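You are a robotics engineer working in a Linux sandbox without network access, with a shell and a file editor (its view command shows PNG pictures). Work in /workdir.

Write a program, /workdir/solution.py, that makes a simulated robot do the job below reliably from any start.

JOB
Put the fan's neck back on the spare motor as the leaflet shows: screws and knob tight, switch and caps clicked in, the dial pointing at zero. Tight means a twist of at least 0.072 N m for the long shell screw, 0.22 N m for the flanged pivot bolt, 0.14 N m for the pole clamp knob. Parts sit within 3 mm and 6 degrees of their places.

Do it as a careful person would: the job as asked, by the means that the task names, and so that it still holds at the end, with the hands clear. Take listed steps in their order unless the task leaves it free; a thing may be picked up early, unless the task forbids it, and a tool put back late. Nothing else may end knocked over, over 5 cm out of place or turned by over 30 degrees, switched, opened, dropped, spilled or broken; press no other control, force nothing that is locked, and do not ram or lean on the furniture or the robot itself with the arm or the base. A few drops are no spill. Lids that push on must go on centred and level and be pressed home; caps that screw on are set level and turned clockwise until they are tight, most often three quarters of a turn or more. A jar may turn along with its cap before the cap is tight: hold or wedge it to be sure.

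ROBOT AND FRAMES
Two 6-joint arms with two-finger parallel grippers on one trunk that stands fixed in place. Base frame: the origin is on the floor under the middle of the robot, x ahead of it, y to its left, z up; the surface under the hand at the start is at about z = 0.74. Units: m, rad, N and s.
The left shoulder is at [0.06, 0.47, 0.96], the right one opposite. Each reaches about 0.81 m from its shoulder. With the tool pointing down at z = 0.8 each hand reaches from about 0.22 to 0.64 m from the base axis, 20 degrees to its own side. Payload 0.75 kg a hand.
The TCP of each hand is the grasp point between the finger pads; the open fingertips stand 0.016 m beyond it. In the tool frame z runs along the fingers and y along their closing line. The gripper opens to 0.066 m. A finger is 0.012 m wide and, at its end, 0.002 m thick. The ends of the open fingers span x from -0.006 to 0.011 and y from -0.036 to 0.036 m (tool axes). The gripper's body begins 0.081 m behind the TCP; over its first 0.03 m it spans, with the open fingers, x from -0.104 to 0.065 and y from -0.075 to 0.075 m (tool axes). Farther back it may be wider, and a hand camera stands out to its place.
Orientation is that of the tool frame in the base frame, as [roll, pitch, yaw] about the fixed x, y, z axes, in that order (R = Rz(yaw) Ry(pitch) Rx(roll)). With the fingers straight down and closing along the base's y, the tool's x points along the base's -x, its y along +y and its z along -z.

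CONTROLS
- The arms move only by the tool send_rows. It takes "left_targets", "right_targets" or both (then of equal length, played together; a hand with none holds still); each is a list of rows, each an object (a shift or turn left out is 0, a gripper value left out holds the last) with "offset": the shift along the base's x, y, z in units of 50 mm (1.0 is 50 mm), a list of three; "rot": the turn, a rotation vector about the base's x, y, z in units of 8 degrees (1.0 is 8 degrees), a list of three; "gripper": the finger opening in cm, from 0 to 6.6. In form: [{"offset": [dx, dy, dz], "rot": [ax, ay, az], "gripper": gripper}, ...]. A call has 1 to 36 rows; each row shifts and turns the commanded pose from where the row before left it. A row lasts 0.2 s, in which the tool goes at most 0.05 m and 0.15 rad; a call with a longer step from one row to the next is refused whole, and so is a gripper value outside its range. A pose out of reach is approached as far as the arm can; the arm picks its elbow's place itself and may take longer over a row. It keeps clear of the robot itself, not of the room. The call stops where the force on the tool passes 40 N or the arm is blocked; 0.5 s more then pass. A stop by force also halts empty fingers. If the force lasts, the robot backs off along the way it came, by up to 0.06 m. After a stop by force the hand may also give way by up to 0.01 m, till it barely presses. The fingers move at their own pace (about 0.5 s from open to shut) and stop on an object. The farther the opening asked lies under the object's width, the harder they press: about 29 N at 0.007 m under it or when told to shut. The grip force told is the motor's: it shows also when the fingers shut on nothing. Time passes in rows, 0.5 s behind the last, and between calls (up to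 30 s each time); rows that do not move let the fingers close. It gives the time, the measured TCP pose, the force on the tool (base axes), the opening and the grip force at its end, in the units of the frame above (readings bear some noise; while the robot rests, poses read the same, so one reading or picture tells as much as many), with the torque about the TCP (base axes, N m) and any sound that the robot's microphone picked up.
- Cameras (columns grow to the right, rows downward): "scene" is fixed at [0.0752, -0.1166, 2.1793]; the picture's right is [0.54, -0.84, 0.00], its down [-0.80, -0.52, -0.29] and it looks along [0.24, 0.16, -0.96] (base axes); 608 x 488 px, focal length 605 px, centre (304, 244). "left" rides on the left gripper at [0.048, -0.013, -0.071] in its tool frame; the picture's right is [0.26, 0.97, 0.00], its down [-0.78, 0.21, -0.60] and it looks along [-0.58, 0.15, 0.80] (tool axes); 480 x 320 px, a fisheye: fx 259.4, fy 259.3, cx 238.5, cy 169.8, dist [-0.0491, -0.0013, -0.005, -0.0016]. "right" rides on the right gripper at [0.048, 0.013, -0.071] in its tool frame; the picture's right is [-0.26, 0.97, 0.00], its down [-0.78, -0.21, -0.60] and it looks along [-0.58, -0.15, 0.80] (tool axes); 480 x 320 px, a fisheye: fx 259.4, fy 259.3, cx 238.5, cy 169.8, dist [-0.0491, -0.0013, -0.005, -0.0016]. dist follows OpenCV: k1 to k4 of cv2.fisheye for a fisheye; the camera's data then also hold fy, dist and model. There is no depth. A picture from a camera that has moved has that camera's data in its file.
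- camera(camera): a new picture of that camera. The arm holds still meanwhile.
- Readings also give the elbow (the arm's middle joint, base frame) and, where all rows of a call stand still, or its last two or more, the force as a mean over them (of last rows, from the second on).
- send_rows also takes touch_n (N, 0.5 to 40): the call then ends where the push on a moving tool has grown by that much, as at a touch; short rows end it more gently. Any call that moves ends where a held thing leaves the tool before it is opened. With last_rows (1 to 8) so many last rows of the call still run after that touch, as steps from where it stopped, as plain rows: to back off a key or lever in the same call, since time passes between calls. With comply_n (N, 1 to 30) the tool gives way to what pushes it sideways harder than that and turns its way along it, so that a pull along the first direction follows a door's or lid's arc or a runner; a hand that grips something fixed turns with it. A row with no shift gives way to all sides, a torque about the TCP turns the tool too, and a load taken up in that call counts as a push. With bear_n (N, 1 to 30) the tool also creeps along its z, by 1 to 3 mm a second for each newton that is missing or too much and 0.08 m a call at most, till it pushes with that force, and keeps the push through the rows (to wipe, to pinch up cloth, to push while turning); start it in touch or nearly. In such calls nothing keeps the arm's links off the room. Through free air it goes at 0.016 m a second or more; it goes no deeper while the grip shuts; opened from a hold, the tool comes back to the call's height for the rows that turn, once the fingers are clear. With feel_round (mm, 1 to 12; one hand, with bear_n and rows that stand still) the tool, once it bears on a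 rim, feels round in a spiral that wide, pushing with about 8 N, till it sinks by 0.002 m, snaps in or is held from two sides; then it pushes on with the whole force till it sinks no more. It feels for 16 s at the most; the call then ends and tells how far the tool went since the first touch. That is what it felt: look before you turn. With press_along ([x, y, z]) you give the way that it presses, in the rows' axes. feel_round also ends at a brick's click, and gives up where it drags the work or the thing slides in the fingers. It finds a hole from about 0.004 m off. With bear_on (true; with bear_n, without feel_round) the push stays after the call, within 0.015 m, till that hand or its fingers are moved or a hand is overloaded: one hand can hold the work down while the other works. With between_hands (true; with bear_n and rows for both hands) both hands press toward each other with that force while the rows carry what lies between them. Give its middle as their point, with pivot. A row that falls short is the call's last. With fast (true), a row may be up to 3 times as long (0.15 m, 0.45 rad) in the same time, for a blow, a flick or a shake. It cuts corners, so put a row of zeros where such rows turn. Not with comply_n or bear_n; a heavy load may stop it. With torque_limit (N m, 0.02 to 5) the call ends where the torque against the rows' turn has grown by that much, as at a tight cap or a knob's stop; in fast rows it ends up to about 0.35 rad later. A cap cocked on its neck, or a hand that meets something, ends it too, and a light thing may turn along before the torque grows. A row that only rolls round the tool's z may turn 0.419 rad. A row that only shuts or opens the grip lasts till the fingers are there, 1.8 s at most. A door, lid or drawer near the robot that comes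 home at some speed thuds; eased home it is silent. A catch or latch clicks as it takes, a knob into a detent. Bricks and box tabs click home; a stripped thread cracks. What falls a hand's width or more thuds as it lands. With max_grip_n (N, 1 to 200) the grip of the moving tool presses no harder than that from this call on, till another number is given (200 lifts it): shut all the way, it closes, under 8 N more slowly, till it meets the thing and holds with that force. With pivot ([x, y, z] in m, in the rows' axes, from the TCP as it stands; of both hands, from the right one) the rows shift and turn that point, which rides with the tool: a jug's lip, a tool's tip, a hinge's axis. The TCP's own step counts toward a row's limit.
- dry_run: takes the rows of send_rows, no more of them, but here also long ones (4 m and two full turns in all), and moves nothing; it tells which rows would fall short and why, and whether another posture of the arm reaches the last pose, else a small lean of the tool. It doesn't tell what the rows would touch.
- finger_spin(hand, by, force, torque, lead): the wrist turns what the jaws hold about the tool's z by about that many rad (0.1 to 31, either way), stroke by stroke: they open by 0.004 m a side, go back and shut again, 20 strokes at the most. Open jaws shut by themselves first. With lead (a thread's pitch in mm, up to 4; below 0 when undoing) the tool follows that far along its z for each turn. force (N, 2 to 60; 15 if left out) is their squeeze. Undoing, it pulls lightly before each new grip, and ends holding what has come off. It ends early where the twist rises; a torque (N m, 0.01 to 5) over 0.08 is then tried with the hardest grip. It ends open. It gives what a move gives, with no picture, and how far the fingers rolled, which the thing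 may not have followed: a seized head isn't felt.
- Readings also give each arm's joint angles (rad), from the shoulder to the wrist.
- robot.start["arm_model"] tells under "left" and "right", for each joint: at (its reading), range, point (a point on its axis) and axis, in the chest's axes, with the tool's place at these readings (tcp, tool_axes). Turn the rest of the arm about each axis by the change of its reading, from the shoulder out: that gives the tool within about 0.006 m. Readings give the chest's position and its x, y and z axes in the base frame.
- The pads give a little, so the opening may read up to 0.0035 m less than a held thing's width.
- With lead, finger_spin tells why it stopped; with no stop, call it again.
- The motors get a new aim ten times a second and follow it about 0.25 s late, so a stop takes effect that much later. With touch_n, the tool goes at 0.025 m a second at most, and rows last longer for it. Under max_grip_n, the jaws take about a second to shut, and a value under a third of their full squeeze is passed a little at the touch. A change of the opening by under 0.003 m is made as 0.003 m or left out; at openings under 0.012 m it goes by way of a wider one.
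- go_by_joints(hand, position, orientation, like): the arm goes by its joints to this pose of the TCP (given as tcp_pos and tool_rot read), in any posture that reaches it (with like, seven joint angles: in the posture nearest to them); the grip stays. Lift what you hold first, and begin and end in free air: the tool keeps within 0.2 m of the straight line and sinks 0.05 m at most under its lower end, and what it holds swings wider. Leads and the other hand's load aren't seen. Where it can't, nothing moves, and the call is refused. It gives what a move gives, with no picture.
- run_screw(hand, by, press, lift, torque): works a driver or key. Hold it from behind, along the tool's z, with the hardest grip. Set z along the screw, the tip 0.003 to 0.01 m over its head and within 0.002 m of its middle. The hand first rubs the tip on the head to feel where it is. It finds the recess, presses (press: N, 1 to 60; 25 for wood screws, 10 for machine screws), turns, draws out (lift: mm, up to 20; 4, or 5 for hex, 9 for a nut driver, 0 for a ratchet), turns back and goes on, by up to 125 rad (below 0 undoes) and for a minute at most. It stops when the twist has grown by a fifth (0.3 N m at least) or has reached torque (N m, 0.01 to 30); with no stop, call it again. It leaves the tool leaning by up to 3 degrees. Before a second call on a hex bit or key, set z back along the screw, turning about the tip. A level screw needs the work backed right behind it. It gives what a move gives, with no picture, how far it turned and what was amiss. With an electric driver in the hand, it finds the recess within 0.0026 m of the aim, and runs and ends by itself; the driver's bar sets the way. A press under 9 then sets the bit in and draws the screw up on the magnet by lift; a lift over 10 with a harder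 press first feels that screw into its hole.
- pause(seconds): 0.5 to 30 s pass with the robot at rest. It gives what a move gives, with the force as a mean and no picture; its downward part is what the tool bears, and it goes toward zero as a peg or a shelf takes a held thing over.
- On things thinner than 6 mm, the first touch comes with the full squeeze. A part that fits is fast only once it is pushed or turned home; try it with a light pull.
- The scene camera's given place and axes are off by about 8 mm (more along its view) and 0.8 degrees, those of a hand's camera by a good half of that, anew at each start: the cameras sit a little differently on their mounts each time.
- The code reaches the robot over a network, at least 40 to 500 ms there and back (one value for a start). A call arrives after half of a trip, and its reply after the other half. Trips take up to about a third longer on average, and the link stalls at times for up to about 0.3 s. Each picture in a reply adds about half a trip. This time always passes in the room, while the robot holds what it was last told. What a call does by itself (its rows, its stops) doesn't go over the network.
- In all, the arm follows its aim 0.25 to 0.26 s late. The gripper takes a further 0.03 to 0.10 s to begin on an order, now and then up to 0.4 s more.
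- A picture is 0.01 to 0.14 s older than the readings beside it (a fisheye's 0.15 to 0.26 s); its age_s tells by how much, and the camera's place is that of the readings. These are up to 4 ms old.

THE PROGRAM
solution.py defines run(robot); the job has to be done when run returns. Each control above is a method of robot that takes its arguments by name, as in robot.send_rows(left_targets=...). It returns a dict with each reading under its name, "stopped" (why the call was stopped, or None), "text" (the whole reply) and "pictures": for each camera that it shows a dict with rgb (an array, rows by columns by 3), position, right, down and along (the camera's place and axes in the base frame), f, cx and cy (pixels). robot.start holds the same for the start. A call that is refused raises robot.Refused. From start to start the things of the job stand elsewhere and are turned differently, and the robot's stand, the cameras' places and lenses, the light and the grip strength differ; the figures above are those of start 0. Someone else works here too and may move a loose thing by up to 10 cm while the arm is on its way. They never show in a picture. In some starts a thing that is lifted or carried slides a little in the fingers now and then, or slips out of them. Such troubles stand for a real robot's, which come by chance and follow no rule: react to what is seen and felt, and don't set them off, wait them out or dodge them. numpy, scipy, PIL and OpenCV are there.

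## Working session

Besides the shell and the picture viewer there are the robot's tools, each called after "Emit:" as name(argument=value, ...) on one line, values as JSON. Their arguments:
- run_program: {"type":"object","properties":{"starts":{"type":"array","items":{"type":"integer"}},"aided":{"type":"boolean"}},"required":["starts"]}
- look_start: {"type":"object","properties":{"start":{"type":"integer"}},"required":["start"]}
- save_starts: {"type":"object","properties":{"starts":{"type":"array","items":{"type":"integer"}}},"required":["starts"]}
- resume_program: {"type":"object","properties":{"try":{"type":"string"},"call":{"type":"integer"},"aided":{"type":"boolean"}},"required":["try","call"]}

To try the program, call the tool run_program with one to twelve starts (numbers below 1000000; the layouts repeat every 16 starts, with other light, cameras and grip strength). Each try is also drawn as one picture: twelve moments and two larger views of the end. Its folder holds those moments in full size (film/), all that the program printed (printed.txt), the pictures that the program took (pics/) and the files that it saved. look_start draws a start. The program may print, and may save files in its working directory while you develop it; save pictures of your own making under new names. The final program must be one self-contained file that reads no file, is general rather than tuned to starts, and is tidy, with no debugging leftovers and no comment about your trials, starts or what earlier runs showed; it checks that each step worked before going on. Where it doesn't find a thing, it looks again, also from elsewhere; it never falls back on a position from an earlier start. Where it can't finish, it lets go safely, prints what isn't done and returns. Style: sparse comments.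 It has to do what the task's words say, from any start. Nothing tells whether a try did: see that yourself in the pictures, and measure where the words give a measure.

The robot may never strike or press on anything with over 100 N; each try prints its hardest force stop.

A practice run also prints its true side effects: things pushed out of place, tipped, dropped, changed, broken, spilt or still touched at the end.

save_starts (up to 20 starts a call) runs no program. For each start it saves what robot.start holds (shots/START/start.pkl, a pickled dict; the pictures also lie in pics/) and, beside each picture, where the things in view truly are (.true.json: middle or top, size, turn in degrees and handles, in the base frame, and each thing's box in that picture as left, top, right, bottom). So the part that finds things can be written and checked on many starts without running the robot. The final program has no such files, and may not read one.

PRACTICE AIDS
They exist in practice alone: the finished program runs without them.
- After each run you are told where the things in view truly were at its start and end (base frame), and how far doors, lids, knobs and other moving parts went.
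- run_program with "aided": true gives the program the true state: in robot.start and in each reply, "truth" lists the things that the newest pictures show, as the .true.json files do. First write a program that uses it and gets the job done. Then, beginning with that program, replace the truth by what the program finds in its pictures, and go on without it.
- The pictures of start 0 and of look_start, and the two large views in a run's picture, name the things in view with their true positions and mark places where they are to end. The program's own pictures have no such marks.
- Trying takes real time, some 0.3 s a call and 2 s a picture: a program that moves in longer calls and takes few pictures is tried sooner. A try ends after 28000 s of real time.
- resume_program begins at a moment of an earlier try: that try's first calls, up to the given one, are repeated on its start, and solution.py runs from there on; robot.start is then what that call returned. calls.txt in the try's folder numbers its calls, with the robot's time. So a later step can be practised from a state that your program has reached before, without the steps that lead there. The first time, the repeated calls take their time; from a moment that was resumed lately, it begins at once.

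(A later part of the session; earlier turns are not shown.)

```bash
cd /workdir; cat src/j_job.py
```

```text
# ---------------------------------------------------------------- the job

PUSH = 32
TIGHTENED_AFTER = dict(screw2=("screw1", "screw2"), bolt=("bolt",))


class Job(Driving):
    def insert(self, arm, key, goal):
        """Sets the held part into its seat, feeling round for it where it doesn't go in; tells whether it did."""
        part, seat = arm.held, SEATS[key]
        spin = max(part.turns, key=lambda spin: np.trace(inv(goal) @ self.seat_of(key) @ spin))
        self.go(arm, self.hover(arm, goal @ inv(arm.grasp), arm.width, seat.entry - seat.drop + 18 * MM))
        arm.clicked = False
        for _ in range(12):
            self.check_seat(arm, key)
            goal = self.placing(arm, pose(peck(part.misses) + EZ * seat.drop) @ self.seat_of(key) @ spin[None], seat.lead)
            if goal is None:
                break
            T, lead = lifted(goal, -seat.drop) @ inv(arm.grasp), apply(arm.grasp, seat.lead)
            self.come_down(arm, lifted(T, seat.entry), 4 * MM, lead)
            note("picture", arm)
            arm.dip(lifted(T, seat.entry - 2.5 * MM), lead, 2)
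            self.sink(arm, arm.height(T, lead) - (seat.drop or -1.5 * MM), lead)
            note("inserted", arm, T, lead)
            if arm.clicked or arm.height(T, lead) < seat.inside:
                if seat.push:
                    self.press(arm, PUSH, lead)
                    note("inserted", arm, T, lead)
                if seat.shallow and not arm.clicked:
                    break
                self.withdraw(arm)
                part.T, part.wound = self.seat_of(key) @ spin, 0
                return True
            part.misses += 1
            arm.glide(lifted(T, seat.entry + (8 + 6 * part.slender) * MM))
        arm.glide(self.hover(arm, arm.tool, arm.width, 10 * MM))
        return False

    def press_home(self, key):
        """Presses on a part's top with the fingertips; tells whether it clicked."""
        height, opening = SEATS[key].push
        arm, T = self.stance(apply(self.seat_of(key), EZ * height))
        self.go(arm, self.hover(arm, T, opening), opening)
        self.come_down(arm, T, 8 * MM, TIP, within=1 * MM)
        arm.clicked = False
        self.sink(arm, 10 * MM, TIP)
        self.press(arm, PUSH, TIP)
        note("inserted", arm, T, TIP)
        self.withdraw(arm)
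        return arm.clicked

    def seated(self, arm, key):
        """Looks whether a part sits in its place, in doubt from other sides too; if not, its pose is what the pictures show."""
        part, seat, pictures = self.parts[key], SEATS[key], [self.look(arm)]
        T = lifted(part.T, seat.drop * bool(seat.thread))
        for again in (True, False):
            home, astray = (Fit(part.shape, T, part.doubt(T, *doubt), pictures, self.things(part), (3, 2, 1))
                            for doubt in (((0.6, 0.6, 0.6 + 2 * bool(seat.thread)), 1), (3, 6)))
            note("refine", part, pictures, home)
            note("refine", part, pictures, astray)
            near = norm(apply(astray.T - T, part.shape.middle)) < 2.5 * MM and angle(astray.T[:3, 2], T[:3, 2]) < 5
            good = home.score > max(0.15, 0.75 * astray.score) or near and astray.score > 0.2
            if good or not again:
                part.T = home.T if good else astray.T
                return good
            top = np.r_[apply(T, part.shape.middle)[:2], apply(T, part.points)[:, 2].max() + 15 * MM]
            pictures += self.tour(top[None], np.ones(1), 2, 0.12)

    def confirm(self, arm, key):
        self.parts[key].fitted = self.seated(arm, key) and (not SEATS[key].push or self.press_home(key))
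        return self.parts[key].fitted

    def seats(self, key):
        return lifted(self.seat_of(key), SEATS[key].drop) @ self.parts[key].turns

    def advance(self, key):
        """Moves a part one leg toward its seat; tells whether it is in there now."""
        part, seat = self.parts[key], SEATS[key]
        if part.fitted:
            return True
        if part.T is None:
            self.regain(part)
        take, stops = self.route(part, self.seats(key))
        note("route", part, take, stops)
        if not np.isfinite(take.cost):
            return self.make_room(key)
        if not self.take(part, take):
            return False
        goal = None if stops else self.placing(take.arm, self.seats(key), seat.lead)
        if goal is None or not self.insert(take.arm, key, goal):
            self.set_down(take.arm, stops or self.stops(part, self.seats(key), self.things()))
            if goal is not None and part.mistaken:
                self.regain(part)
            return False
        part.fitted = take.arm.clicked
        return part.fitted or self.confirm(take.arm, key)

    def move_aside(self, key, obstacles=()):
        part = self.parts[key]
        take = self.snatch(part, self.things(part))
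        note("route", part, take, True)
        if not np.isfinite(take.cost):
            return self.make_room(key)
        things = [*self.things(), *obstacles]
        if not self.take(part, take):
            return False
        poses, there, _ = self.stops(part, part.T[None], things, (0.3, 0.38, -0.25))
        self.set_down(take.arm, (poses, there, 3 * (poses[:, 0, 2, 2] != part.stays[0][2, 2])))
        return True

    def make_room(self, key):
        """Moves the loose part aside that lies nearest to one which can't be taken."""
        part = self.parts[key]
        gaps = {k: self.distance(apply(part.T, part.points), [(p.shape, p.T)]).min() for k, p in self.parts.items()
                if p is not part and p.T is not None and not p.fitted and k not in SCREW_HOLES}
        for other in sorted(gaps, key=gaps.get):
            if gaps[other] < FAR and np.isfinite(self.snatch(self.parts[other], self.things(self.parts[other])).cost):
                self.persist(other, self.move_aside)
                return False
        raise Trouble(f"there is no way to take the {part.name}")

    def clear_cradle(self):
        """Moves the parts aside that the shells would come to stand over."""
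        lower = self.seat_of("lower")
        shells = [(self.parts["lower"].shape, lower), (self.parts["upper"].shape, lower @ SEATS["upper"].T)]
        fixed = self.things(*self.parts.values())
        for key, part in self.parts.items():
            if part.T is None or part.fitted or key in ("lower", *SCREW_HOLES):
                continue
            if self.distance(apply(part.T, part.points), shells, 0.13).min() < 0.12:
                later = self.snatch(part, fixed + shells[:1 + (SEATS[key].base != "lower")], 4)
                if later.cost > self.snatch(part, fixed, 4).cost + 2:
                    self.persist(key, functools.partial(self.move_aside, obstacles=shells))

    def recover(self, key):
        """Frees the hands after a mishap, and finds the part again."""
        part, arm = self.parts[key], self.busy
        holders = [arm for arm in self.arms if arm.held is self.driver]
        if holders:
            if holders[0].width < EMPTY:
                raise Trouble("the screwdriver has dropped")
            if holders == [arm]:
                arm.rise(12 * MM)
            return
        if arm.held is not None:
            arm.grip(0)
            if arm.width > EMPTY:
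                arm.glide(self.hover(arm, arm.tool, arm.width, 10 * MM))
                self.check_grasp(arm, self.look(arm))
                return self.set_down(arm, self.stops(part, self.seats(key), self.things()))
        self.withdraw(arm)
        if part.T is not None and not part.fitted and norm(apply(part.T - self.seat_of(key), part.shape.middle)[:2]) < 8 * MM:
            part.T = max(self.seat_of(key) @ part.turns, key=lambda T: np.trace(inv(T) @ part.T))
            self.confirm(arm, key)
        if not part.fitted:
            self.regain(part)

    def persist(self, key, step):
        """Repeats a step till it tells that it is done, recovering from mishaps between."""
        mishaps, troubled = [], False
        note("key", key)
        for _ in range(12):
            try:
                if troubled:
                    self.recover(key)
                troubled = False
                if step(key):
                    return
            except (Trouble, self.robot.Refused) as trouble:
                note("TROUBLE", trouble)
                mishaps.append(trouble)
                troubled = True
                if len(mishaps) > 4:
                    break
        raise Trouble(mishaps[-1] if mishaps else f"the {self.parts[key].name} doesn't go into its place")

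    def mount(self, key):
        return self.advance(key) and (not SEATS[key].thread or self.twirl(key))

    def fit_part(self, key):
        if key == "lower":
            self.clear_cradle()
        self.persist(key, self.mount)
        for fastener in TIGHTENED_AFTER.get(key, ()):
            note("snapshot", "drive_" + fastener)
            self.persist(fastener, self.drive)
        self.persist(key, lambda _: self.stow_driver())

    def clear_hands(self):
        """Puts away whatever the hands hold, and takes them clear of the work."""
        with contextlib.suppress(Trouble, self.robot.Refused):
            self.stow_driver()
        for arm in sorted(self.arms, key=lambda arm: arm is not self.busy):
            self.busy = arm
            with contextlib.suppress(Trouble, self.robot.Refused):
                if arm.held is not None:
                    self.set_down(arm, self.stops(arm.held, arm.held.T[None], self.things()))
            with contextlib.suppress(Trouble, self.robot.Refused):
                self.park(arm)


def run(robot):
    job, steps = Job(robot), list(SEATS)
    try:
        job.survey()
        while steps:
            job.fit_part(steps[0])
            steps.pop(0)
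        print("The neck is on the motor.")
    except (Trouble, robot.Refused) as trouble:
        print(f"Stopped: {trouble}. Not done: {', '.join(job.parts[key].name for key in steps)}.")
    job.clear_hands()
```

```bash
cd /workdir; cat src/h_search.py
```

```text
# ---------------------------------------------------------------- looking for things

HIGH_VIEWS = ((0.33, 0.20, -10, 15), (0.42, 0.36, -80, 10), (0.50, 0.22, -150, 25), (0.33, 0.06, 40, 10))
# The switch takes the dial one way round only, but its four sides look alike. Its zero is taken to be on the side that it lies on,
# or if it stands, on the side that needs the least turn. Its x axis points away from that side.
AS_FOUND = np.outer([0, -1, 3, 0], [1, 0, 0, 0])


def pointing(T, pictures):
    """The dial's pose, turned so that its x axis lies along the white stripe."""
    turns = spun(2, np.arange(0, 360, 3) * DEG)
    spokes = (T @ turns @ np.array([[r * MM, 0, 23 * MM, 1] for r in (6, 8, 10, 12, 14)]).T).transpose(0, 2, 1)[..., :3]
    brightness = np.zeros(len(turns))
    for picture in pictures:
        uv = picture.project(apply(inv(picture.T), spokes)).astype("f4")
        blue = cv2.remap(picture.rgb, uv, None, cv2.INTER_LINEAR)[..., 2].astype(float)
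        brightness += np.median(blue - np.maximum(np.roll(blue, 7, 0), np.roll(blue, -7, 0)), 1)
    return T @ turns[brightness.argmax()]


def template(shape, rest):
    """Points in a resting shape, and points of free air beside it; thin limbs get more than their share."""
    step = np.clip(shape.radius / 20, 1.2 * MM, 2.5 * MM)
    corners = apply(rest, list(itertools.product(*zip(shape.low, shape.high))))
    plan = lattice(corners.min(0) - 9 * MM, corners.max(0) + 9 * MM, step) * [1, 1, 0]
    points = plan[:, :, None] + np.arange(step / 2, corners[:, 2].max(), step)[:, None] * EZ
    solid = shape.distance(apply(inv(rest), points)) < 0
    aside = ndimage.distance_transform_edt(~solid.any(2))[..., None] * step
    beside = (aside > 3.5 * MM) & (ndimage.distance_transform_edt(~solid) * step < 7.5 * MM)
    bulk = ndimage.gaussian_filter(solid * 1.0, 4 * MM / step)
    order = np.random.default_rng(0).exponential(size=solid.shape) * np.where(solid, bulk, 1)
    return [points[where][order[where].argsort()[:int(4000 * shape.radius)]] for where in (solid, beside)]


@functools.cache
def templates(part):
    rests = [pose(apply(rest, part.shape.middle) * [-1, -1, 0]) @ rest for rest in part.rests]
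    return [(rest, template(part.shape, rest)) for rest in rests]


class Volume:
    """Voxels over the table, with the share to which pictures show something there, its redness and its brightness."""

    STEP, LEVELS = 2.5 * MM, 30

    def __init__(self, ground, pictures, wood, things):
        self.ground, self.views = ground, []
        for picture in pictures:
            depth = picture.depth_map(wood, things)
            _, bare, far = picture.pixels(ground[::4, ::4].reshape(-1, 3), depth)
            if len(far) > 30:
                self.views.append((picture, depth, picture.tints(bare)))
        rough = self.sample(ground[::2, ::2, None] + np.array([3, 10, 20])[:, None] * MM * EZ)[..., 0].max(-1)
        rough = cv2.resize(rough, None, fx=2, fy=2)[:ground.shape[0], :ground.shape[1]]
        near = ndimage.distance_transform_edt(rough < 0.2) * self.STEP + (ground[..., 2] > TABLE + 47 * MM)
        self.places = np.c_[np.argwhere(near < 10 * MM), ((ground[near < 10 * MM, 2] - TABLE) / self.STEP).round().astype(int)]
        feet = ground[near < 16 * MM] * [1, 1, 0] + TABLE * EZ
        self.voxels = np.zeros((*ground.shape[:2], self.LEVELS, 3), "f4")
        self.voxels[near < 16 * MM] = self.sample(feet[:, None] + (np.arange(self.LEVELS)[:, None] + 0.5) * self.STEP * EZ, 0.4)

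    def sample(self, points, unseen=0.0):
        flat = points.reshape(-1, 3)
        sums, weights = np.zeros((len(flat), 3), "f4"), np.full(len(flat), 0.03, "f4")
        sums[:, 0] = weights * (1 - unseen) ** 2
        for picture, depth, tints in self.views:
            ids, pixels, far = picture.pixels(flat, depth)
            values, weight = tints[pixels], np.minimum(0.22 / far, 1) ** 3
            values[:, 0] = (1 - values[:, 0]) ** 2
            sums[ids] += values * weight[:, None]
            weights[ids] += weight
        sums /= weights[:, None]
        sums[:, 0] = 1 - np.sqrt(sums[:, 0])
        return sums.reshape(points.shape)

    def merits(self, part, points):
        """For each place, how well a template laid there agrees with what shows."""
        strides = np.array([self.voxels.shape[1] * self.LEVELS, self.LEVELS, 1])
        voxels, places = self.voxels.reshape(-1, 3), (self.places @ strides)[:, None]
        inner, outer = (np.floor(p / self.STEP + [0.5, 0.5, 0]).astype(int) @ strides for p in points)
        first = voxels.take(places + inner[:16], 0, mode="clip").mean(1)
        merits = 1 / (1 + (((first[:, 1:] - part.colour) / [0.3, 1.5]) ** 2).sum(1) ** 2)
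        likely = merits * first[:, 0] > 0.15
        inside, outside = (voxels.take(3 * (places[likely] + offsets), mode="clip").mean(1) for offsets in (inner, outer))
        merits[likely] *= inside - outside
        return merits * likely

    def guesses(self, part, count):
        """The likeliest poses of a part in each way that it can rest, each with its template."""
        for rest, points in templates(part) if len(self.places) else ():
            fold = part.fold if abs(rest[2, 2]) > 0.99 else 1
            yaws = np.arange(0, 360 / fold, 15 if part.shape.radius < 0.05 else 6)
            merits = np.array([self.merits(part, [apply(turn(EZ, yaw), p) for p in points]) for yaw in yaws])
            least = max(0.1, 0.35 * merits.max())
            for _ in range(count):
                i, j = np.unravel_index(merits.argmax(), merits.shape)
                near = np.linalg.norm(self.places[:, :2] - self.places[j, :2], axis=1) * self.STEP < max(part.shape.radius, 22 * MM)
                for opposite in range(1 + (fold == 1)):
                    if opposite:
                        i, j = np.unravel_index((merits * near * (np.abs(wrap(yaws - yaws[i])) > 70)[:, None]).argmax(), merits.shape)
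                    if merits[i, j] > least:
                        yield pose(self.ground[tuple(self.places[j, :2])]) @ turn(EZ, yaws[i]) @ rest, [apply(inv(rest), p) for p in points]
                merits[:, near] = 0

    def showing(self, point, count=4):
        """The pictures that show a point from nearest."""
        found = [p for p, depth, _ in self.views if len(p.pixels(point[None], depth)[0])]
        return sorted(found, key=lambda p: norm(p.T[:3, 3] - point))[:count]


class Search(Hands):
    def register(self, arm, pictures):
        """Finds the cradle in an arm's first pictures and calibrates the arm on it; tells whether they agree."""
        if self.bench.T is None:
            guesses = [pose(p) for p in lattice((0.43, -0.02), (0.56, 0.41), 0.06).reshape(-1, 3)]
        else:
            guesses = [self.bench.T @ shift(x, y) for x, y in ((0, 0), (30, 0), (-30, 0), (0, 30), (0, -30))]
        for yaw in (0, -12, 12, -24, 24):
            fits = [(arm.compare(p, self.bench.shape, T @ turn(EZ, yaw), [], **WIDE_SEARCH), p) for p in pictures for T in guesses]
            fit, best = max(fits, key=lambda found: (found[0].score - 0.2) * found[0].count ** 0.5)
            note("register", fit.score, fit.count, np.array(sorted([f.score * 100 for f, _ in fits if f.count > 100])[::-1]))
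            if fit.score > 0.3 and fit.count > 150:
                break
        else:
            return False
        first = self.bench.T is None
        if first:
            self.bench.T = pose([*fit.T[:2, 3], TABLE]) @ turn(EZ, heading(fit.T[:3, 0]))
        agreed = arm.learn(best, self.bench.T, fit) + sum(self.sight_bench(p) for p in pictures if p is not best)
        for _ in range(3 * first):
            self.bench.T = arm.recentre() @ self.bench.T
        self.driver.T = self.bench.T @ DRIVER_HOLE
        return agreed >= 3

    def volume(self, pictures, low, high):
        return Volume(self.floor(lattice(low, high, Volume.STEP)), pictures, (self.wood, self.bench.T), self.things())

    def find_leaflet(self, pictures):
        """Slides the leaflet's foot about till it covers no wood and has wood before and beside it."""
        rough, self.leaflet.T = self.leaflet.T, None
        low = rough[:2, 3] - (0.2, 0.32)
        volume = self.volume(pictures, low, low + (0.36, 0.5))
        covered = volume.sample(volume.ground, 0.5)[..., 0]
        guesses = np.array([rough @ shift(x, y) @ turn(EZ, a) for x in range(-10, 150, 6) for y in range(-50, 70, 10) for a in range(-16, 17, 2)])
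        merits = 0
        for sign, x, y in ((1, -90, -202), (-1, -103, -218)):
            points = np.vstack([line((x, y, 0), (x, 100, 0), 8), line((x, y, 0), (0, y, 0), 8)])[:, :3]
            cells = ((guesses[:, :2, :3] @ points.T + guesses[:, :2, 3:] - low[:, None]) / Volume.STEP).transpose(1, 0, 2)
            merits = merits + sign * ndimage.map_coordinates(covered, cells, order=0, cval=0.5).mean(1)
        note("leaflet", merits.max())
        self.leaflet.T, self.leaflet.sure = guesses[merits.argmax()] if merits.max() > 0.3 else rough, True

    def identify(self, parts, volume):
        """Gives each of the parts the pose that the pictures bear out best, if any."""
        found = []
        for part in parts:
            guesses = list(volume.guesses(part, 3 + 12 // len(parts) if part.shape.radius < 0.05 else 3))
            if part is self.parts["knob"]:
                guesses += [(self.bench.T @ KNOB_HOLE @ turn(EZ, a), template(part.shape, np.eye(4))) for a in (0, 22)]
            for T, (inner, outer) in guesses:
                views = volume.showing(apply(T, part.shape.middle) + 8 * MM * EZ)
                if part is self.parts["dial"]:
                    T = pointing(T, views)
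                fit = Fit(part.shape, T, part.doubt(T, (2.5, 2.5, 0.7), (0.7, 0.7, 10)), views, self.things(), (2, 1))
                if fit.count > 90 and fit.score > 0.17:
                    filled = volume.sample(apply(fit.T, np.vstack([inner, outer])), 0.4)[:, 0]
                    merit = filled[:len(inner)].mean() - filled[len(inner):].mean()
                    found.append(((fit.score - 0.12) * fit.count ** 0.3 + 2 * merit, part, fit, views))
        note("found", found)
        for worth, part, fit, views in sorted(found, key=lambda f: -f[0]):
            if part.T is None and worth > 1.25 and not self.clashes(part, fit.T):
                leaning = Fit(part.shape, fit.T, part.doubt(fit.T, (1.5, 1.5, 2.5), (12, 12, 5)), views, self.things(), (2, 1, 1))
                part.T, part.sure = part.facing(leaning.T if leaning.score > 1.2 * fit.score else fit.T, AS_FOUND), worth > 2.1

    def locate(self, pictures, low, high):
        """Looks in a patch of the table for all parts that have no pose: the big ones first, the faint steel ones last."""
        for wanted in ((WHITE,), (BLACK, GREY, RED, BROWN, ORANGE), (STEEL,)):
            parts, before = [], None
            while parts != before:
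                before, parts = parts, [p for p in self.parts.values() if p.T is None and p.colour in wanted]
                if parts and parts != before:
                    self.identify(parts, self.volume(pictures, low, high))

    def find_screws(self, pictures, least):
        """Looks for the screws in their rack."""
        for key, hole in SCREW_HOLES.items():
            part, T = self.parts[key], self.bench.T @ hole
            if part.T is None:
                nearest = sorted(pictures, key=lambda p: -len(p.visible(part.shape, T, self.things())))[:4]
                fit = Fit(part.shape, T, part.doubt(T, 0.7, 0.5), nearest, self.things(), (2, 1))
                note("rack", fit.score, fit.count)
                if fit.score >= least:
                    part.T, part.sure = T, fit.score > 0.25

    def clashes(self, part, T):
        """Whether a part at that pose would share its place with another."""
        def covers(a, A, b, B):
            gap = apply(inv(A) @ B, b.middle) - a.middle
            return norm(gap) < 12 * MM or (np.abs(gap) < 0.4 * (a.high - a.low)).all()

        others = [(p.shape, p.T) for p in self.parts.values() if p.T is not None and p.shape.radius < 0.05]
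        return any(covers(part.shape, T, *other) or covers(*other, part.shape, T) for other in others)

    def floor(self, points):
        """The points, moved up or down onto the table or the fixture that stands there."""
        local = apply(inv(self.bench.T), points.reshape(-1, 3)) * [1, 1, 0]
        origin = local.mean(0) + 8 * EZ
        rays = unit(local - origin)
        depth = np.minimum(self.bench.shape.hit(origin, rays), -8 / rays[:, 2])
        return apply(self.bench.T, origin + rays * depth[:, None]).reshape(points.shape)

    def viewpoints(self, low, high, count=220):
        """Pairs of an arm and joint values from which its camera can safely look down on a patch."""
        found = []
        for arm in self.free_arms():
            draws = self.random.uniform([*low - 0.06, TABLE + 0.08, -np.pi, -0.5, -0.45], [*high + 0.03, TABLE + 0.25, np.pi, 0.8, 0.45], (3000, 6))
            tools = spun(2, draws[:, 3]) @ spun(1, draws[:, 4]) @ spun(0, draws[:, 5]) @ DOWN
            tools[:, :3, 3] = draws[:, :3]
            q = arm.joints(tools)
            q = q[arm.allows(q) & (arm.stretch(q) < REACH - 15 * MM) & (np.abs(q[:, 5]) < 2.6) & (np.abs(q[:, 3]) < 1)][:2 * count]
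            if len(q):
                found += [(arm, v) for v in q[self.clearance(arm, q, WIDEST, self.things(), enough=30 * MM) > 29 * MM][:count]]
        return found

    def coverage(self, arm, q, cells, sharp):
        """How well a picture from there would show each of the cells: fully from the distance `sharp` or nearer."""
        picture = copy.copy(arm.lens)
        picture.q, picture.width, picture.blockers = q, WIDEST, []
        arm.place(picture)
        X, rays = apply(inv(picture.T), cells), cells - picture.T[:3, 3]
        distance = np.linalg.norm(X, axis=1)
        worth = np.minimum((sharp / distance) ** 2, 1) * -rays[:, 2] / distance * picture.inside(picture.project(X), 20) * (distance < 0.42)
        ids = np.flatnonzero(worth)
        for aside in (-6 * MM, 6 * MM):
            worth[ids] *= ~picture.hidden(X[ids] + aside * EX, self.things(self.leaflet))
        return worth

    def tour(self, cells, need, count, sharp):
        """Takes pictures that between them show the cells in need, and lessens the need by what they show."""
        pool = self.viewpoints(cells[need > 0, :2].min(0), cells[need > 0, :2].max(0))
        worths = np.array([self.coverage(arm, q, cells, sharp) for arm, q in pool])
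        eyes = np.array([arm.eye(q)[:3, 3] for arm, q in pool])
        chosen, fresh, pictures = [], np.ones(len(pool)), []
        for _ in range(min(count, len(pool))):
            best = int(((worths @ need + 1e-6) * fresh).argmax())
            chosen.append(pool[best])
            need *= 1 - 0.7 * worths[best]
            fresh = np.minimum(fresh, np.linalg.norm(eyes - eyes[best], axis=1) / 0.1)
        while chosen:
            chosen.sort(key=lambda view: (view[0] is not self.busy, np.abs(view[1] - view[0].q) @ [3, 3, 3, 1, 1, 1]))
            arm, q = chosen.pop(0)
            with contextlib.suppress(Trouble):
                self.go(arm, arm.true(q), WIDEST)
            pictures.append(self.look(arm))
        for picture in pictures:
            picture.arm.place(picture)
        return pictures

    def patch(self, middle, size):
        """The corners of a square about a point, cut to the part of the table where things can lie, and cells on it."""
        corners = apply(self.bench.T, np.array([[TOP[0][0], -620, 0], [230, 540, 0]]) * MM)[:, :2]
        middle = np.clip(middle[:2], *corners)
        low, high = np.clip([middle - size, middle + size], *corners)
        cells = self.floor(lattice(low, high, 0.01 + 0.01 * min(size, 0.6))).reshape(-1, 3)
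        return low, high, cells[cells[:, 2] < TABLE + 47 * MM] + 8 * MM * EZ

    def seek(self, wanted, middle, size, count, pictures=()):
        """Looks over a patch till the wanted parts are found, then more closely at whatever else shows there."""
        low, high, cells = self.patch(middle, size)
        need = np.exp(-(np.linalg.norm(cells - middle, axis=1) / size) ** 2)
        pictures = [*pictures, *self.tour(cells, need, count, 0.25)]
        if not self.leaflet.sure:
            self.find_leaflet(pictures)
        for again in (True, True, False):
            for picture in pictures:
                picture.arm.place(picture)
            self.find_screws(pictures, 0 if again else 0.2)
            self.locate(pictures, low, high)
            doubtful = [part for part in wanted if part.T is None or not part.sure]
            if not again or not doubtful:
                break
            if all(part.T is not None for part in doubtful):
                spots = np.array([apply(part.T, part.shape.middle) + 5 * MM * EZ for part in doubtful])
                pictures += self.tour(spots, np.ones(len(spots)), 1 + len(spots), 0.14)
                for part in doubtful:
                    part.T = None
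                self.find_screws(pictures, 0.2)
                self.locate(pictures, low, high)
                if all(part.T is not None for part in doubtful):
                    break
            unexplained = self.volume(pictures, low, high).voxels[..., 0].max(2)
            index = ((cells[:, :2] - low) / Volume.STEP).T
            need += ndimage.map_coordinates(ndimage.maximum_filter(unexplained, 5), index, order=0) > 0.45
            pictures += self.tour(cells, need, 2 + count // 3, 0.18)
        return all(part.T is not None for part in wanted)

    def regain(self, part):
        """Finds a part that has been moved or dropped, and checks on its loose neighbours."""
        middle = apply(self.bench.T if part.T is None else part.T, part.shape.middle)
        for size, count in ((0.14, 3), (0.3, 6), (1.2, 14)):
            low, high, _ = self.patch(middle, size)
            before = {p: p.T for p in self.parts.values()
                      if p is part or p.T is not None and not p.fitted and np.all((p.T[:2, 3] > low + 0.03) & (p.T[:2, 3] < high - 0.03))}
            for p in before:
                p.T = None
            found = self.seek([part], middle, size, count)
            for p, T in before.items():
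                p.T = T if p.T is None else p.facing(p.T, AS_FOUND if T is None else T)
            if found:
                return
        raise Trouble(f"the {part.name} can't be found")

    def survey(self):
        """Calibrates both arms on the cradle and finds all parts."""
        for arm in self.arms:
            arm.jump(self.parked(arm))
        pictures = self.calibrate(self.arms[0], 1) + self.calibrate(self.arms[1], -1)
        self.leaflet.T = self.bench.T @ shift(140, 340)
        self.seek(list(self.parts.values()), apply(self.bench.T, [-0.08, -0.15, 0]), 0.75, 14, pictures)

    def calibrate(self, arm, side):
        known = self.bench.T
        for aside in (0, -0.05, 0.05):
            pictures = []
            for x, y, yaw, lean in HIGH_VIEWS:
                self.go(arm, pose([x, side * (y + aside), TABLE + 0.28]) @ turn(EZ, side * yaw + 400 * aside) @ turn(EY, lean) @ DOWN, WIDEST)
                pictures.append(arm.picture())
                arm.sight_fingers(pictures[-1])
            for picture in pictures:
                arm.place(picture)
            if self.register(arm, pictures):
                return pictures
            arm.forget()
            self.bench.T = known
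        raise Trouble("the cradle with the motor can't be found")
```

```bash
cd /workdir; cat src/g_hands.py; cat src/e_parts.py
```

```text
# ---------------------------------------------------------------- taking and setting down

EMPTY = 1.5 * MM


def peck(misses):
    """How far aside to aim after so many misses."""
    return turn(EZ, 137.5 * misses)[:3, 0] * 0.6 * MM * max(misses % 16 - 2, 0) ** 0.5


def shank_merits(picture, poses):
    """How well a screw's shank lies on edges and ends where they end, for a stack of its poses in the camera's frame."""
    tip, axis = poses[:, None, :3, 3], poses[:, None, :3, 2]
    across, arc = unit(np.cross(tip, axis)) * 2.4 * MM, np.linspace(0, np.pi, 12)[:, None]
    shank, strengths, lengths = tip + axis * np.linspace(0, 34, 40)[:, None] * MM, [], []
    for points in (shank + across, shank - across, tip + across * np.cos(arc) + np.cross(across, axis) * np.sin(arc)):
        uv = picture.project(points)
        steps = np.diff(uv, axis=1)
        strengths.append(sum(picture.support(uv[:, 1:] - steps / 2, steps[..., ::-1] * [1, -1], blur) / 255 for blur in (0, 1)))
        lengths.append(np.linalg.norm(steps, axis=-1))
    usual = (strengths[0] + strengths[1])[:, 15:].mean(1).max() / 2 + 1e-3
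    return sum(weight * ((strength / usual - 0.45) * length).sum(1) for strength, length, weight in zip(strengths, lengths, (1, 1, 2)))


class Hands(Room):
    """Looks, takes parts and sets them down."""

    def parked(self, arm):
        return arm.nominal_joints(pose([0.3, arm.shoulder[1], TABLE + 0.27]) @ DOWN)

    def go(self, arm, T, opening=None):
        for other in self.arms:
            if other is not arm and other.held is None:
                self.park(other)
        q = arm.joints(T)
        if not arm.allows(q):
            raise Trouble("that lies out of reach")
        self.travel(arm, q, opening)

    def park(self, arm):
        if np.abs(arm.q - self.parked(arm))[:3].max() > 0.1:
            self.travel(arm, np.r_[self.parked(arm)[:5], np.clip(arm.q[5], -0.5, 0.5)])

    def sight_bench(self, picture):
        arm = picture.arm
        arm.place(picture)
        search = WIDE_SEARCH if len(arm.sightings) < 10 else {}
        return arm.learn(picture, self.bench.T, arm.compare(picture, self.bench.shape, self.bench.T, self.things(self.bench), **search))

    def look(self, arm):
        picture = arm.picture()
        if arm.held is not None:
            picture.blockers.append((arm.held.shape, inv(arm.eye(None)) @ arm.grasp))
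        self.sight_bench(picture)
        return picture

    def refine(self, part, pictures, mm, degrees, blurs=(2, 1)):
        fit = Fit(part.shape, part.T, part.doubt(part.T, mm, degrees, rolled=10), pictures, self.things(part), blurs)
        note("refine", part, pictures, fit)
        if fit.count > 20 and fit.score > 0.25:
            part.T = fit.T
        return fit

    def check_grasp(self, arm, picture, *guesses):
        """Measures how the held part sits in the fingers. It may have slid there, a big part farther than a small one."""
        def fitted(grasp, blurs, mm, degrees):
            return Fit(part.shape, tool @ grasp, part.doubt(grasp, mm, degrees, PAD), [picture], self.things(), blurs)

        def merit(fit):
            between_pads = part.shape.distance(apply(inv(fit.T) @ tool, pads)).min(1).max() < 1.5 * MM
            return (fit.score - 0.1) * min(fit.count, 1.2 * usual) ** 0.5 * between_pads

        part, tool, slide = arm.held, arm.true(picture.q), min(arm.width / (10 * MM), 2.5)
        pads = np.array([HAND[:18:2, :3] + EY * side * arm.width / 2 for side in (1, -1)])
        picture.blockers.pop()
        fit = fitted(arm.grasp, (2, 1), (0.3 * slide + 0.1, 0.25, 0.3 * slide + 0.1), (1.2, 2.5, 1.5))
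        usual = max(fit.count, 40)
        far = [shift(z=z * slide) @ about(PAD, EY * a * DEG) @ arm.grasp for z, a in ((-2.4, 0), (2.4, 0), (4.8, 0), (0, -18), (0, 18))]
        for grasps, odds in () if part.slender else (((arm.grasp, *guesses), 1.2), (far, 1.4)):
            slid = max((fitted(grasp, (3, 2, 1), (slide - 0.3, 0.3, slide - 0.3), (1.7 * slide, 10, 2.5)) for grasp in grasps), key=merit)
            if merit(slid) > odds * merit(fit) + 0.5:
                fit = slid
        note("grasp", part, [picture], fit, tool @ arm.grasp)
        if fit.count > 15 and fit.score > 0.2:
            arm.grasp = inv(tool) @ fit.T
        elif arm.width < EMPTY:
            raise Trouble(f"the {part.name} isn't in the fingers")
        picture.blockers.append((part.shape, inv(arm.eye(None)) @ arm.grasp))

    def check_screw(self, arm):
        """Measures how a held screw hangs, from either side of where the hand is, since the hole below would pass for its tip."""
        part, here, pictures = arm.held, arm.tool, []
        for side in (1, -1):
            arm.glide(here @ shift(y=13 * side), rest=1)
            pictures.append(self.look(arm))
        pitches, yaws = (a.ravel() * DEG for a in np.meshgrid(np.arange(-40, 40.1, 0.5), np.arange(-4, 4.1, 0.4)))
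        grasps = pose(PAD) @ spun(0, yaws) @ spun(1, pitches) @ pose(-PAD) @ arm.grasp
        merits = sum(shank_merits(picture, inv(arm.eye(None)) @ grasps) for picture in pictures)
        grasp = grasps[(merits - 2 * np.log1p((pitches / (5 * DEG)) ** 2)).argmax()]
        riding = [copy.copy(picture) for picture in pictures]
        for picture in riding:
            picture.T, picture.blockers = arm.eye(arm.q), picture.blockers[:2]
        fit = Fit(part.shape, arm.tool @ grasp, part.doubt(grasp, 0.3, (0.5, 0.7, 1.5), PAD), riding, [], (), (2, 1.5))
        note("grasp", part, riding, fit, arm.tool @ arm.grasp, "merit %.0f" % merits.max())
        arm.grasp = inv(arm.tool) @ fit.T
        return pictures

    def seat_of(self, key):
        seat = SEATS[key]
        return self.parts.get(seat.base, self.bench).T @ seat.T

    def check_seat(self, arm, key):
        """Measures afresh what the hand holds and the shell that bears a part's seat."""
        if arm.held is not None and arm.held.slender:
            pictures = self.check_screw(arm)
        else:
            pictures = [self.look(arm)]
            if arm.held is not None:
                self.check_grasp(arm, *pictures)
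        if SEATS[key].base:
            shell, level = self.parts[SEATS[key].base], self.seat_of(SEATS[key].base)
            shell.T = level @ exp(log(inv(level) @ shell.T) * [1, 1, 0.5, 0.5, 0.5, 1])
            self.refine(shell, pictures, (0.4, 0.7, 0.2), 0.3)
        return pictures

    def hover(self, arm, T, opening, least=25 * MM):
        """The lowest pose over T from which the hand can travel; where straight up lies out of reach, the shoulder alone lifts it."""
        heights = least + np.arange(0, 60, 5) * MM
        q = arm.joints(np.array([lifted(T, height) for height in heights]))
        q = np.where(arm.allows(q)[:, None], q, arm.joints(T) - np.outer(heights / REACH, np.eye(6)[1]))
        above = arm.true(q[self.clearance(arm, q, opening, self.things(), arm.load, 18 * MM).argmax()])
        return above if apply(T, PAD)[2] > TABLE + 62 * MM or self.in_hole(arm, T) else self.aslant(arm, T, opening, above)

    def in_hole(self, arm, T):
        return arm.held is not None and self.distance(apply(T, arm.load), [(self.bench.shape, self.bench.T)]).min() < -3 * MM

    def aslant(self, arm, T, opening, above):
        """Where something overhangs the way from T to a pose above, the end of a better way."""
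        def spare(end):
            q = arm.joints(np.array([between(T, end, share) for share in np.linspace(0, 1, 21)]))
            return self.clearance(arm, q, opening, self.things(), arm.load, 18 * MM) - (arm.stretch(q) > REACH) - ~arm.allows(q[-1])

        def worth(end):
            room = spare(end)
            return np.minimum(room - 5 * MM, 0).sum() + room[-1] / 2 - norm((end - T)[:3, 3]) / 30

        room = spare(above)
        if room.min() > min(room[0], 4 * MM) - 1 * MM:
            return above
        ways = itertools.product((30, 45, 65), (25, 45, 70), range(0, 360, 30))
        return max([above, *(pose(turn(EZ, yaw)[:3, :3] @ [aside, 0, up] * MM) @ T for up, aside, yaw in ways)], key=worth)

    def stance(self, point, tip=TIP, hover=30 * MM, arms=None, roll=0.0):
        """The arm and the pose with which a tip of the tool reaches a point most upright."""
        aslant = pose(R=rot(np.cross(unit(tip + EZ * self.busy.links[2]), EZ))) @ pose(-tip)
        for lean in np.arange(0, 30, 0.5):
            for arm in sorted(arms or self.arms, key=lambda arm: norm(point - arm.shoulder)):
                T = pose(point) @ turn(EZ, heading(point - arm.shoulder)) @ turn(EY, -lean) @ DOWN @ spun(2, roll) @ aslant
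                if arm.stretch(arm.joints(lifted(T, hover))) < REACH - 3 * MM:
                    return arm, T
        raise Trouble("that lies out of reach")

    def roomiest(self, arm, T, least, most, things, enough=2 * MM):
        """The widest opening for which the fingers have room."""
        openings = np.minimum(np.linspace(most, least, 7), WIDEST)
        return openings[self.clearance(arm, np.tile(arm.joints(T), (7, 1)), openings, things, enough=enough).round(4).argmax()]

    def come_down(self, arm, T, above, point=PAD, opening=None, within=0.45 * MM):
        """Stops a height over T, from where a dip takes a point of the tool to its place."""
        q = arm.joints(T)
        before = arm.true(q + np.eye(6)[1] * above / arm.jacobian(q, point)[2, 1])
        if arm.height(before) > 12 * MM:
            arm.glide(lifted(before, 8 * MM), 12 * MM, opening=opening)
        if opening is not None or norm(apply(before - arm.tool, point)) > 2.5 * MM:
            arm.glide(before, 3 * MM, opening=opening)
        arm.settle(T, point, within)
        note("settled", arm, T, point)

    def lies_so(self, arm, part):
        """Measures a loose part from close by; tells whether it lies the way round that it was thought to."""
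        pictures = [self.look(arm)]
        fit = self.refine(part, pictures, (1.5, 1.5, 0.5), (0.7, 0.7, 3))
        rivals = [Fit(part.shape, T, part.doubt(T, (1.5, 1.5, 0.5), (0.7, 0.7, 3)), pictures, self.things(part), (2, 1))
                  for T in (part.T @ other for other in part.mistaken)]
        best = max([fit, *rivals], key=lambda rival: rival.score * (rival.count > 0.7 * fit.count))
        if best.score > max(1.2 * fit.score, 0.35):
            note("refine", part, pictures, best, part.T, "REVERSED")
            part.T = part.facing(best.T, part.T)
            return False
        if fit.score < 0.19:
            raise Trouble(f"the {part.name} isn't where it was")
        return True

    def take(self, part, take):
        """Picks a part up, unless it proves to lie otherwise than the grip was chosen for."""
        arm, before, width = take.arm, part.T, part.widths[take.grip]
        above = self.hover(arm, lifted(take.tool, 10 * MM), min(take.opening + 4 * MM, WIDEST), 20 * MM)
        self.go(arm, above, self.roomiest(arm, above, take.opening, WIDEST, self.things(), 15 * MM))
        if not self.lies_so(arm, part):
            return False
        T = part.T @ inv(before) @ take.tool
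        if part.fold > 4 or not arm.allows(arm.joints(T)):
            T = pose(apply(T, PAD) - apply(take.tool, PAD)) @ take.tool
        opening = self.roomiest(arm, T, take.opening - 2 * MM, take.opening + 9 * MM, self.things(part))
        self.come_down(arm, T, 5 * MM, opening=opening, within=0.7 * MM)
        arm.dip(T)
        arm.grip(0)
        note("gripped", arm, T, PAD)
        if arm.width < 0.5 * width - 4 * MM or arm.width > take.opening:
            raise Trouble(f"the {part.name} isn't in the fingers")
        lying = inv(arm.tool) @ part.T
        grip = max(part.turns @ part.grips[take.grip], key=lambda grip: np.trace(lying @ grip))
        arm.held, arm.grasp = part, pose((apply(lying @ grip, PAD) - PAD) * [1, 0, 1]) @ inv(grip)
        if self.in_hole(arm, arm.tool):
            arm.draw_out(18 * MM, 3 * MM)
        arm.glide(self.hover(arm, lifted(T, arm.height(T)), width, 30 * MM - arm.height(T)), 10 * MM, rest=1)
        self.check_grasp(arm, self.look(arm), lying)
        return True

    def placing(self, arm, poses, lead, costs=0, leans=(2, 4, 6)):
        """The handiest of some poses for the held part, or None. At need it leans about its point `lead`, as if turned in the fingers."""
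        for lean, rise in ((0, 1), (0, 4), *((lean, 4) for lean in leans)):
            tools = np.concatenate([poses @ inv(arm.grasp) @ about(apply(arm.grasp, lead), EY * way * lean * DEG) for way in (1, -1)])
            cost = self.effort(arm, lifted(tools, rise * MM), arm.width + 4 * MM, self.things(), 35).reshape(2, -1) + costs
            if np.isfinite(cost).any():
                return tools[(cost.ravel() + 0.05 * np.abs(arm.joints(tools)[:, 5] - arm.q[5])).argmin()] @ arm.grasp
        return None

    def sink(self, arm, depth, point=PAD, pace=4 * MM):
        """Lowers the tool straight by a depth, or till it bears."""
        T = lifted(arm.tool, -depth)
        for _ in range(20):
            left = arm.height(T)
            if left < 4 * MM or arm.bears():
                break
            arm.glide(lifted(T, max(left - pace, 2 * MM)), 2 * MM, free=False)
            note("sink", arm, T, PAD)
        return arm.dip(T, point, 2)

    def press(self, arm, force, point):
        """Bears straight down through a point of the tool till a click or a force, then eases off."""
        aim = arm.aim
        with contextlib.suppress(Trouble):
            for _ in range(8):
                missing = force - arm.force[2]
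                if missing < 1.5 or arm.clicked:
                    break
                arm.play([arm.aim - arm.jacobian(arm.q, point)[2] * min(0.8 * missing, 10) / STIFFNESS])
                note("press", arm, arm.tool, PAD)
            arm.play([aim])

    def withdraw(self, arm):
        """Opens the jaws a little, lifts them clear and opens them as far as there is room."""
        T = arm.tool
        arm.grip(self.roomiest(arm, T, arm.width + 6 * MM, arm.width + 14 * MM, self.things()))
        if arm.held is not None:
            arm.held.T, arm.held = T @ arm.grasp, None
        above = self.hover(arm, T, WIDEST, 25 * MM)
        arm.glide(above, 8 * MM)
        arm.grip(self.roomiest(arm, above, arm.width, WIDEST, self.things(), 10 * MM))

    def set_down(self, arm, stops):
        """Sets the held part down at the best of the stops, and makes sure of how it lies."""
        part, (poses, _, remaining) = arm.held, stops
        costs = np.repeat(np.minimum(remaining, 30), part.fold)
        goal = self.placing(arm, np.concatenate(poses), part.shape.middle, costs, (4, 8, 15, 25, 40, 60))
        T = self.stance(poses[0, 0, :3, 3], arms=[arm])[1] if goal is None else goal @ inv(arm.grasp)
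        jaws = HAND[:, :3] + HAND[:, 3:4] * EY * arm.width
        T = lifted(T, TABLE - min(apply(T @ arm.grasp, part.points)[:, 2].min(), apply(T, jaws)[:, 2].min()))
        self.go(arm, self.hover(arm, T, arm.width))
        self.come_down(arm, T, 5 * MM, within=3 * MM)
        arm.dip(lifted(T, -1 * MM), ticks=2)
        self.withdraw(arm)
        part.T = part.settled(part.T, TABLE)
        if self.refine(part, [self.look(arm)], (2, 2, 0.1), (0.1, 0.1, 5)).score < 0.25:
            raise Trouble(f"the {part.name} doesn't lie as it was set down")


# ---------------------------------------------------------------- the parts

ROUND = 24
# Redness and brightness beside the table's wood.
BLACK, WHITE, GREY, STEEL, RED, BROWN, ORANGE = (0, -1.8), (0, 0.9), (0, 0.4), (0, 0), (0.85, -0.9), (0.35, -0.9), (0.35, -0.3)


def hand_points():
    """Points of the shut right hand: place, the way it goes as the jaws open, and the room that it needs."""
    rows = []
    for side, z in itertools.product((1, -1), (15.6, 12, 8, 3, -3, -10, -19, -30, -41)):
        s = (15.6 - z) / 56.6
        for x, y in itertools.product(np.linspace(-3.4 - 16 * s, 8.6 + 12.4 * s, 3), (5 * s, 2 + 19 * s)):
            rows.append((x, side * y, z, side, 0.6 + 4 * s))
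    rows += [(x, side * y, -53, side, 6) for side in (1, -1) for x in (-22, 0, 23) for y in (5, 21)]
    rows += [(x, side * 15, -66, side, 12) for side in (1, -1) for x in (-12, 12)]
    rows += [(x, y, -86, 0, 15.5) for x in (-7, 7) for y in np.linspace(-65, 65, 9)]
    rows += [(x, y, z, 0, 20) for y in (-9, 9) for x, z in ((-93, -100), (-80, -116))]
    rows += [(-52, 0, -118, 0, 22), (-22, 0, -115, 0, 25), (-5, 0, -115, 0, 21), (54, 15, -80, 0, 14), (35, 8, -88, 0, 7)]
    rows += [(0, 0, z, 0, 37) for z in (-152, -178)]
    return np.array(rows) * [MM, MM, MM, 0.5, MM]


HAND = hand_points()


def pinch(z, width, x=0.0, across=(0,), dislike=0.0, askew=0):
    """Places where the pads can close on a part: frame (closing along its y), width, a cost, and how far askew will do to fetch it."""
    return [(shift(x, 0, z) @ (turn(EZ, a) if np.isscalar(a) else a), width * MM, dislike, askew) for a in across]


class Thing:
    """A shape, and T, where it is believed to be."""

    def __init__(self, shape, T=None):
        self.shape, self.T, self.sure = shape, T, False


class Part(Thing):
    """A loose part, the ways it can rest and those it may be set down in.

    It fits again after 1 / fold of a turn about its z, and looks the same after that or after 1 / looks of a turn.
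    From afar its pose may be `mistaken` by some other turns. A slender one is held so that the camera sees its tip, and needs a steady hand.
    """

    def __init__(self, name, shape, fold, colour, pinches, rests=(0,), stays=None, looks=None, mistaken=(), slender=False):
        super().__init__(shape)
        self.name, self.fold, self.colour, self.mistaken, self.slender = name, fold, colour, mistaken, slender
        self.fitted, self.wound, self.misses = False, 0.0, 0
        self.turns, self.alike = (spun(2, np.arange(n) * 2 * np.pi / n) for n in (fold, looks or fold))
        points = np.vstack([shape.edges(eye)[:, :3] for eye in (EX, EY)])
        self.points = points[np.unique((points / (0.13 * shape.radius)).round(), axis=0, return_index=True)[1]]
        leans = [[turn(EY, r) if np.isscalar(r) else r for r in ways] for ways in (rests, stays or rests[:1])]
        self.rests, self.stays = ([lifted(R, -(points @ R[2, :3]).min()) for R in ways] for ways in leans)
        grips = [(F @ turn(EZ, flip) @ turn(EY, tilt) @ DOWN @ pose(-PAD), *rest)
                 for F, *rest in pinches for flip in ((0, 180) if fold % 2 or F[2, 1] or F[0, 3] else (0,)) for tilt in np.arange(-180, 180, 7.5)]
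        grips = [g for g in grips if shape.distance(apply(g[0], HAND[:, :3] + HAND[:, 3:4] * EY * (g[1] + 2 * MM))).min() > 0]
        grips = [g for g in grips if not slender or inv(g[0])[0, 3] > 6 * MM]
        self.grips, self.widths, self.dislikes, self.askews = map(np.array, zip(*grips))

    def facing(self, T, earlier):
        """Of the poses that look like T, the one that is most like an earlier one, above all in its x axis."""
        return max(T @ self.alike, key=lambda T: (T * earlier)[:3, :2].sum(0) @ (3, 1))

    def resting(self, T):
        """The rest that is nearest to a pose."""
        return max(np.concatenate([rest @ self.alike for rest in self.rests]), key=lambda rest: T[2, :3] @ rest[2, :3])

    def same_side_up(self, A, B):
        return ((self.resting(A) @ self.turns)[:, 2, :3] @ self.resting(B)[2, :3]).max() > 0.999

    def settled(self, T, floor):
        """The pose in which it comes to rest when let go at T."""
        rest = self.resting(T)
        R = T @ inv(rest)
        rest = turn(EZ, heading([R[0, 0] + R[1, 1], R[1, 0] - R[0, 1]])) @ rest
        return pose([*(apply(T, self.shape.middle) - apply(rest, self.shape.middle))[:2], floor]) @ rest

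    def bite(self, tools, widths):
        """For some tool poses, how far from their tips both jaws still meet the part."""
        depths, shares = np.arange(1, 17, 1.5) * MM, np.array([[0.47, 0.4], [-0.47, -0.4]])
        tools = (inv(self.T) @ tools @ pose(TIP + PAD * EX))[:, None, None, None, :3]
        points = tools[..., 3] + tools[..., 1] * (widths[:, None, None] * shares)[..., None, None] - tools[..., 2] * depths[:, None]
        return np.where(self.shape.distance(points) < 0, depths, 0.5 * MM).max((2, 3)).min(1)

    def doubt(self, T, mm, degrees, point=None, rolled=0):
        """Covariance in the part's frame, from deviations about its middle or a point, in the axes that T is given in."""
        A = adjoint(inv(T) @ pose(apply(T, self.shape.middle) if point is None else point))
        A[5] *= self.fold != ROUND
        return A @ spread(mm, degrees) @ A.T + spread(0, (0, 0, rolled * (4 < self.fold < ROUND)))


def make_parts():
    around, flat = np.arange(0, 180, 30), turn(EX, 90)
    tumbles = [about(13.8 * MM * EZ, axis * np.pi / 2) for axis in (EX, -EX, 2 * EX, EY, -EY)]
    screws = [Part(f"{side} shell screw", screw_shape(), ROUND, STEEL, pinch(42.5, 8.2) + pinch(42, 8.2, -2.9, dislike=2)
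                   + pinch(24, 4.8, -1.2, dislike=1, askew=40), (87,), slender=True) for side in ("left", "right")]
    return dict(
        ring=Part("tilt ring", ring_shape(), ROUND, BLACK, pinch(5, 37.4) + pinch(7, 37.4, dislike=0.3)),
        lower=Part("lower shell", lower_shape(), 1, WHITE, pinch(28, 38.6, -59), (0, 180)),
        switch=Part("switch", switch_shape(), 1, BROWN, pinch(18, 27.5, across=(0, 90))
                    + pinch(14, 27.5, across=(0, 90), dislike=0.5, askew=20), (0, 90), (0, -90), looks=4, mistaken=tumbles),
        terminal=Part("terminal block", terminal_shape(), 2, ORANGE,
                      pinch(16, 13.4, askew=40) + pinch(16, 31.4, across=(90,)), (0, flat, 90)),
        capacitor=Part("capacitor", capacitor_shape(), 2, BLACK, pinch(21, 13.6, askew=40) + pinch(21, 31.7, across=(90,)), (0, flat)),
        sleeve=Part("pole sleeve", sleeve_shape(), ROUND, BLACK, pinch(0, 31.8, askew=40) + pinch(0, 52, 11, (flat,), 1, 10)
                    + pinch(-17, 31.8, dislike=1, askew=20) + pinch(17, 31.8, dislike=1, askew=20)
                    + pinch(-22, 7, 13.5, (90,), 3, 60) + pinch(22, 7, 13.5, (90,), 3, 60), (90, 0)),
        upper=Part("upper shell", upper_shape(), 1, WHITE, pinch(25, 14.4, -79.5, (90,))),
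        screw1=screws[0],
        screw2=screws[1],
        washer=Part("washer", washer_shape(), ROUND, RED, pinch(3.6, 27.4) + pinch(5, 27.4, dislike=0.3) + pinch(6, 27.4, dislike=1)),
        bolt=Part("pivot bolt", bolt_shape(), ROUND, STEEL, pinch(25, 20.8) + pinch(14, 4.6, dislike=1, askew=50)
                  + pinch(26.5, 8, -7, (turn(EY, 19) @ flat,), dislike=2, askew=20), (71, 180), (71, 90)),
        bush=Part("cord bush", bush_shape(), ROUND, BLACK, pinch(13, 15.8), (0, 90, 180), (0, 90)),
        cap=Part("pivot cap", cap_shape(), ROUND, GREY, pinch(8, 34.6)),
        knob=Part("clamp knob", knob_shape(), 8, BLACK, pinch(22, 29.6, across=(0, 15, 30), askew=20)
                  + pinch(18.5, 29.6, across=(0, 22), dislike=1), (51, 90, 0, 180, 148), (51, 86)),
        dial=Part("dial", dial_shape(), 1, BLACK, pinch(18, 6.4) + pinch(8, 34, across=around, dislike=0.3)),
    )


class Seat:
    """Where a part goes on its base part. Its point `lead` meets the rim `entry` millimetres higher, and is surely in below `inside`.

    It is let go `drop` above its place. `push` is the height of its top and the opening of the fingers that press on it.
    In a `shallow` seat a part only stays once it has clicked.
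    """

    def __init__(self, base, T, entry, inside, lead=(0, 0, 0), drop=0.0, push=(), thread=None, shallow=False):
        self.base, self.T, self.push, self.thread, self.shallow = base, T, [v * MM for v in push], thread, shallow
        self.entry, self.inside, self.lead, self.drop = entry * MM, inside * MM, np.array(lead) * MM, drop * MM


class Thread:
    """The twist that a fastener needs, its pitch and turns, the height of its recess if any, and where the fingertips hold it."""

    def __init__(self, torque, pitch, turns, head, level, width, flanged=False):
        self.torque, self.turns, self.flanged = torque, turns, flanged
        self.pitch, self.head, self.level, self.opening = np.array([pitch, head, level, width + 8.5]) * MM

    def proud(self, wound):
        """How far it still stands out after some turns."""
        return max(self.turns - wound, 0) * self.pitch


# In the leaflet's order.
SEATS = dict(
    ring=Seat(None, shift(0, 0, 57.7), 21.5, 17),
    lower=Seat(None, shift(-71.7, 0, 46), 13, 10, (71.7, 0, 20.5)),
    switch=Seat("lower", shift(0, 0, 9.7) @ turn(EZ, -90), 5, 4.2, push=(27.7, 14)),
    terminal=Seat("lower", shift(26.5, 0, 9.7) @ turn(EZ, 90), 5, 2.5),
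    capacitor=Seat("lower", shift(-26.5, 0, 9.7) @ turn(EZ, 90), 5, 2.5),
    sleeve=Seat("lower", shift(-77, 0, 29.6) @ turn(EY, 90), 16, 13, drop=5),
    upper=Seat("lower", shift(0, 0, 30), 13, 10),
    screw1=Seat("upper", shift(0, 34.8, -10.8), 40.3, 20, drop=5, thread=Thread(0.072, 0.8, 6.1, 43.9, 41.8, 8.2)),
    screw2=Seat("upper", shift(0, -34.8, -10.8), 40.3, 20, drop=5, thread=Thread(0.072, 0.8, 6.1, 43.9, 41.8, 8.2)),
    washer=Seat(None, shift(0, 0, 75.9), 3.5, 2.3),
    bolt=Seat(None, shift(0, 0, 56.3), 23, 15, drop=6, thread=Thread(0.22, 0.9, 6.5, 29.3, 25.3, 9.2, flanged=True)),
    bush=Seat("upper", shift(30.3, 0, 30.1), 6.3, 4.2, push=(17.8, 8), shallow=True),
    cap=Seat(None, shift(0, 0, 75.2), 10, 7, push=(14, 12)),
    knob=Seat("upper", shift(-79.5, 0, 20), 11, 8, drop=5, thread=Thread(0.14, 1.1, 5, 0, 17.5, 31)),
    dial=Seat("upper", shift(0, 0, 30.5) @ turn(EZ, 90), 6.5, 6.5, push=(22.9, 0)),
)
```

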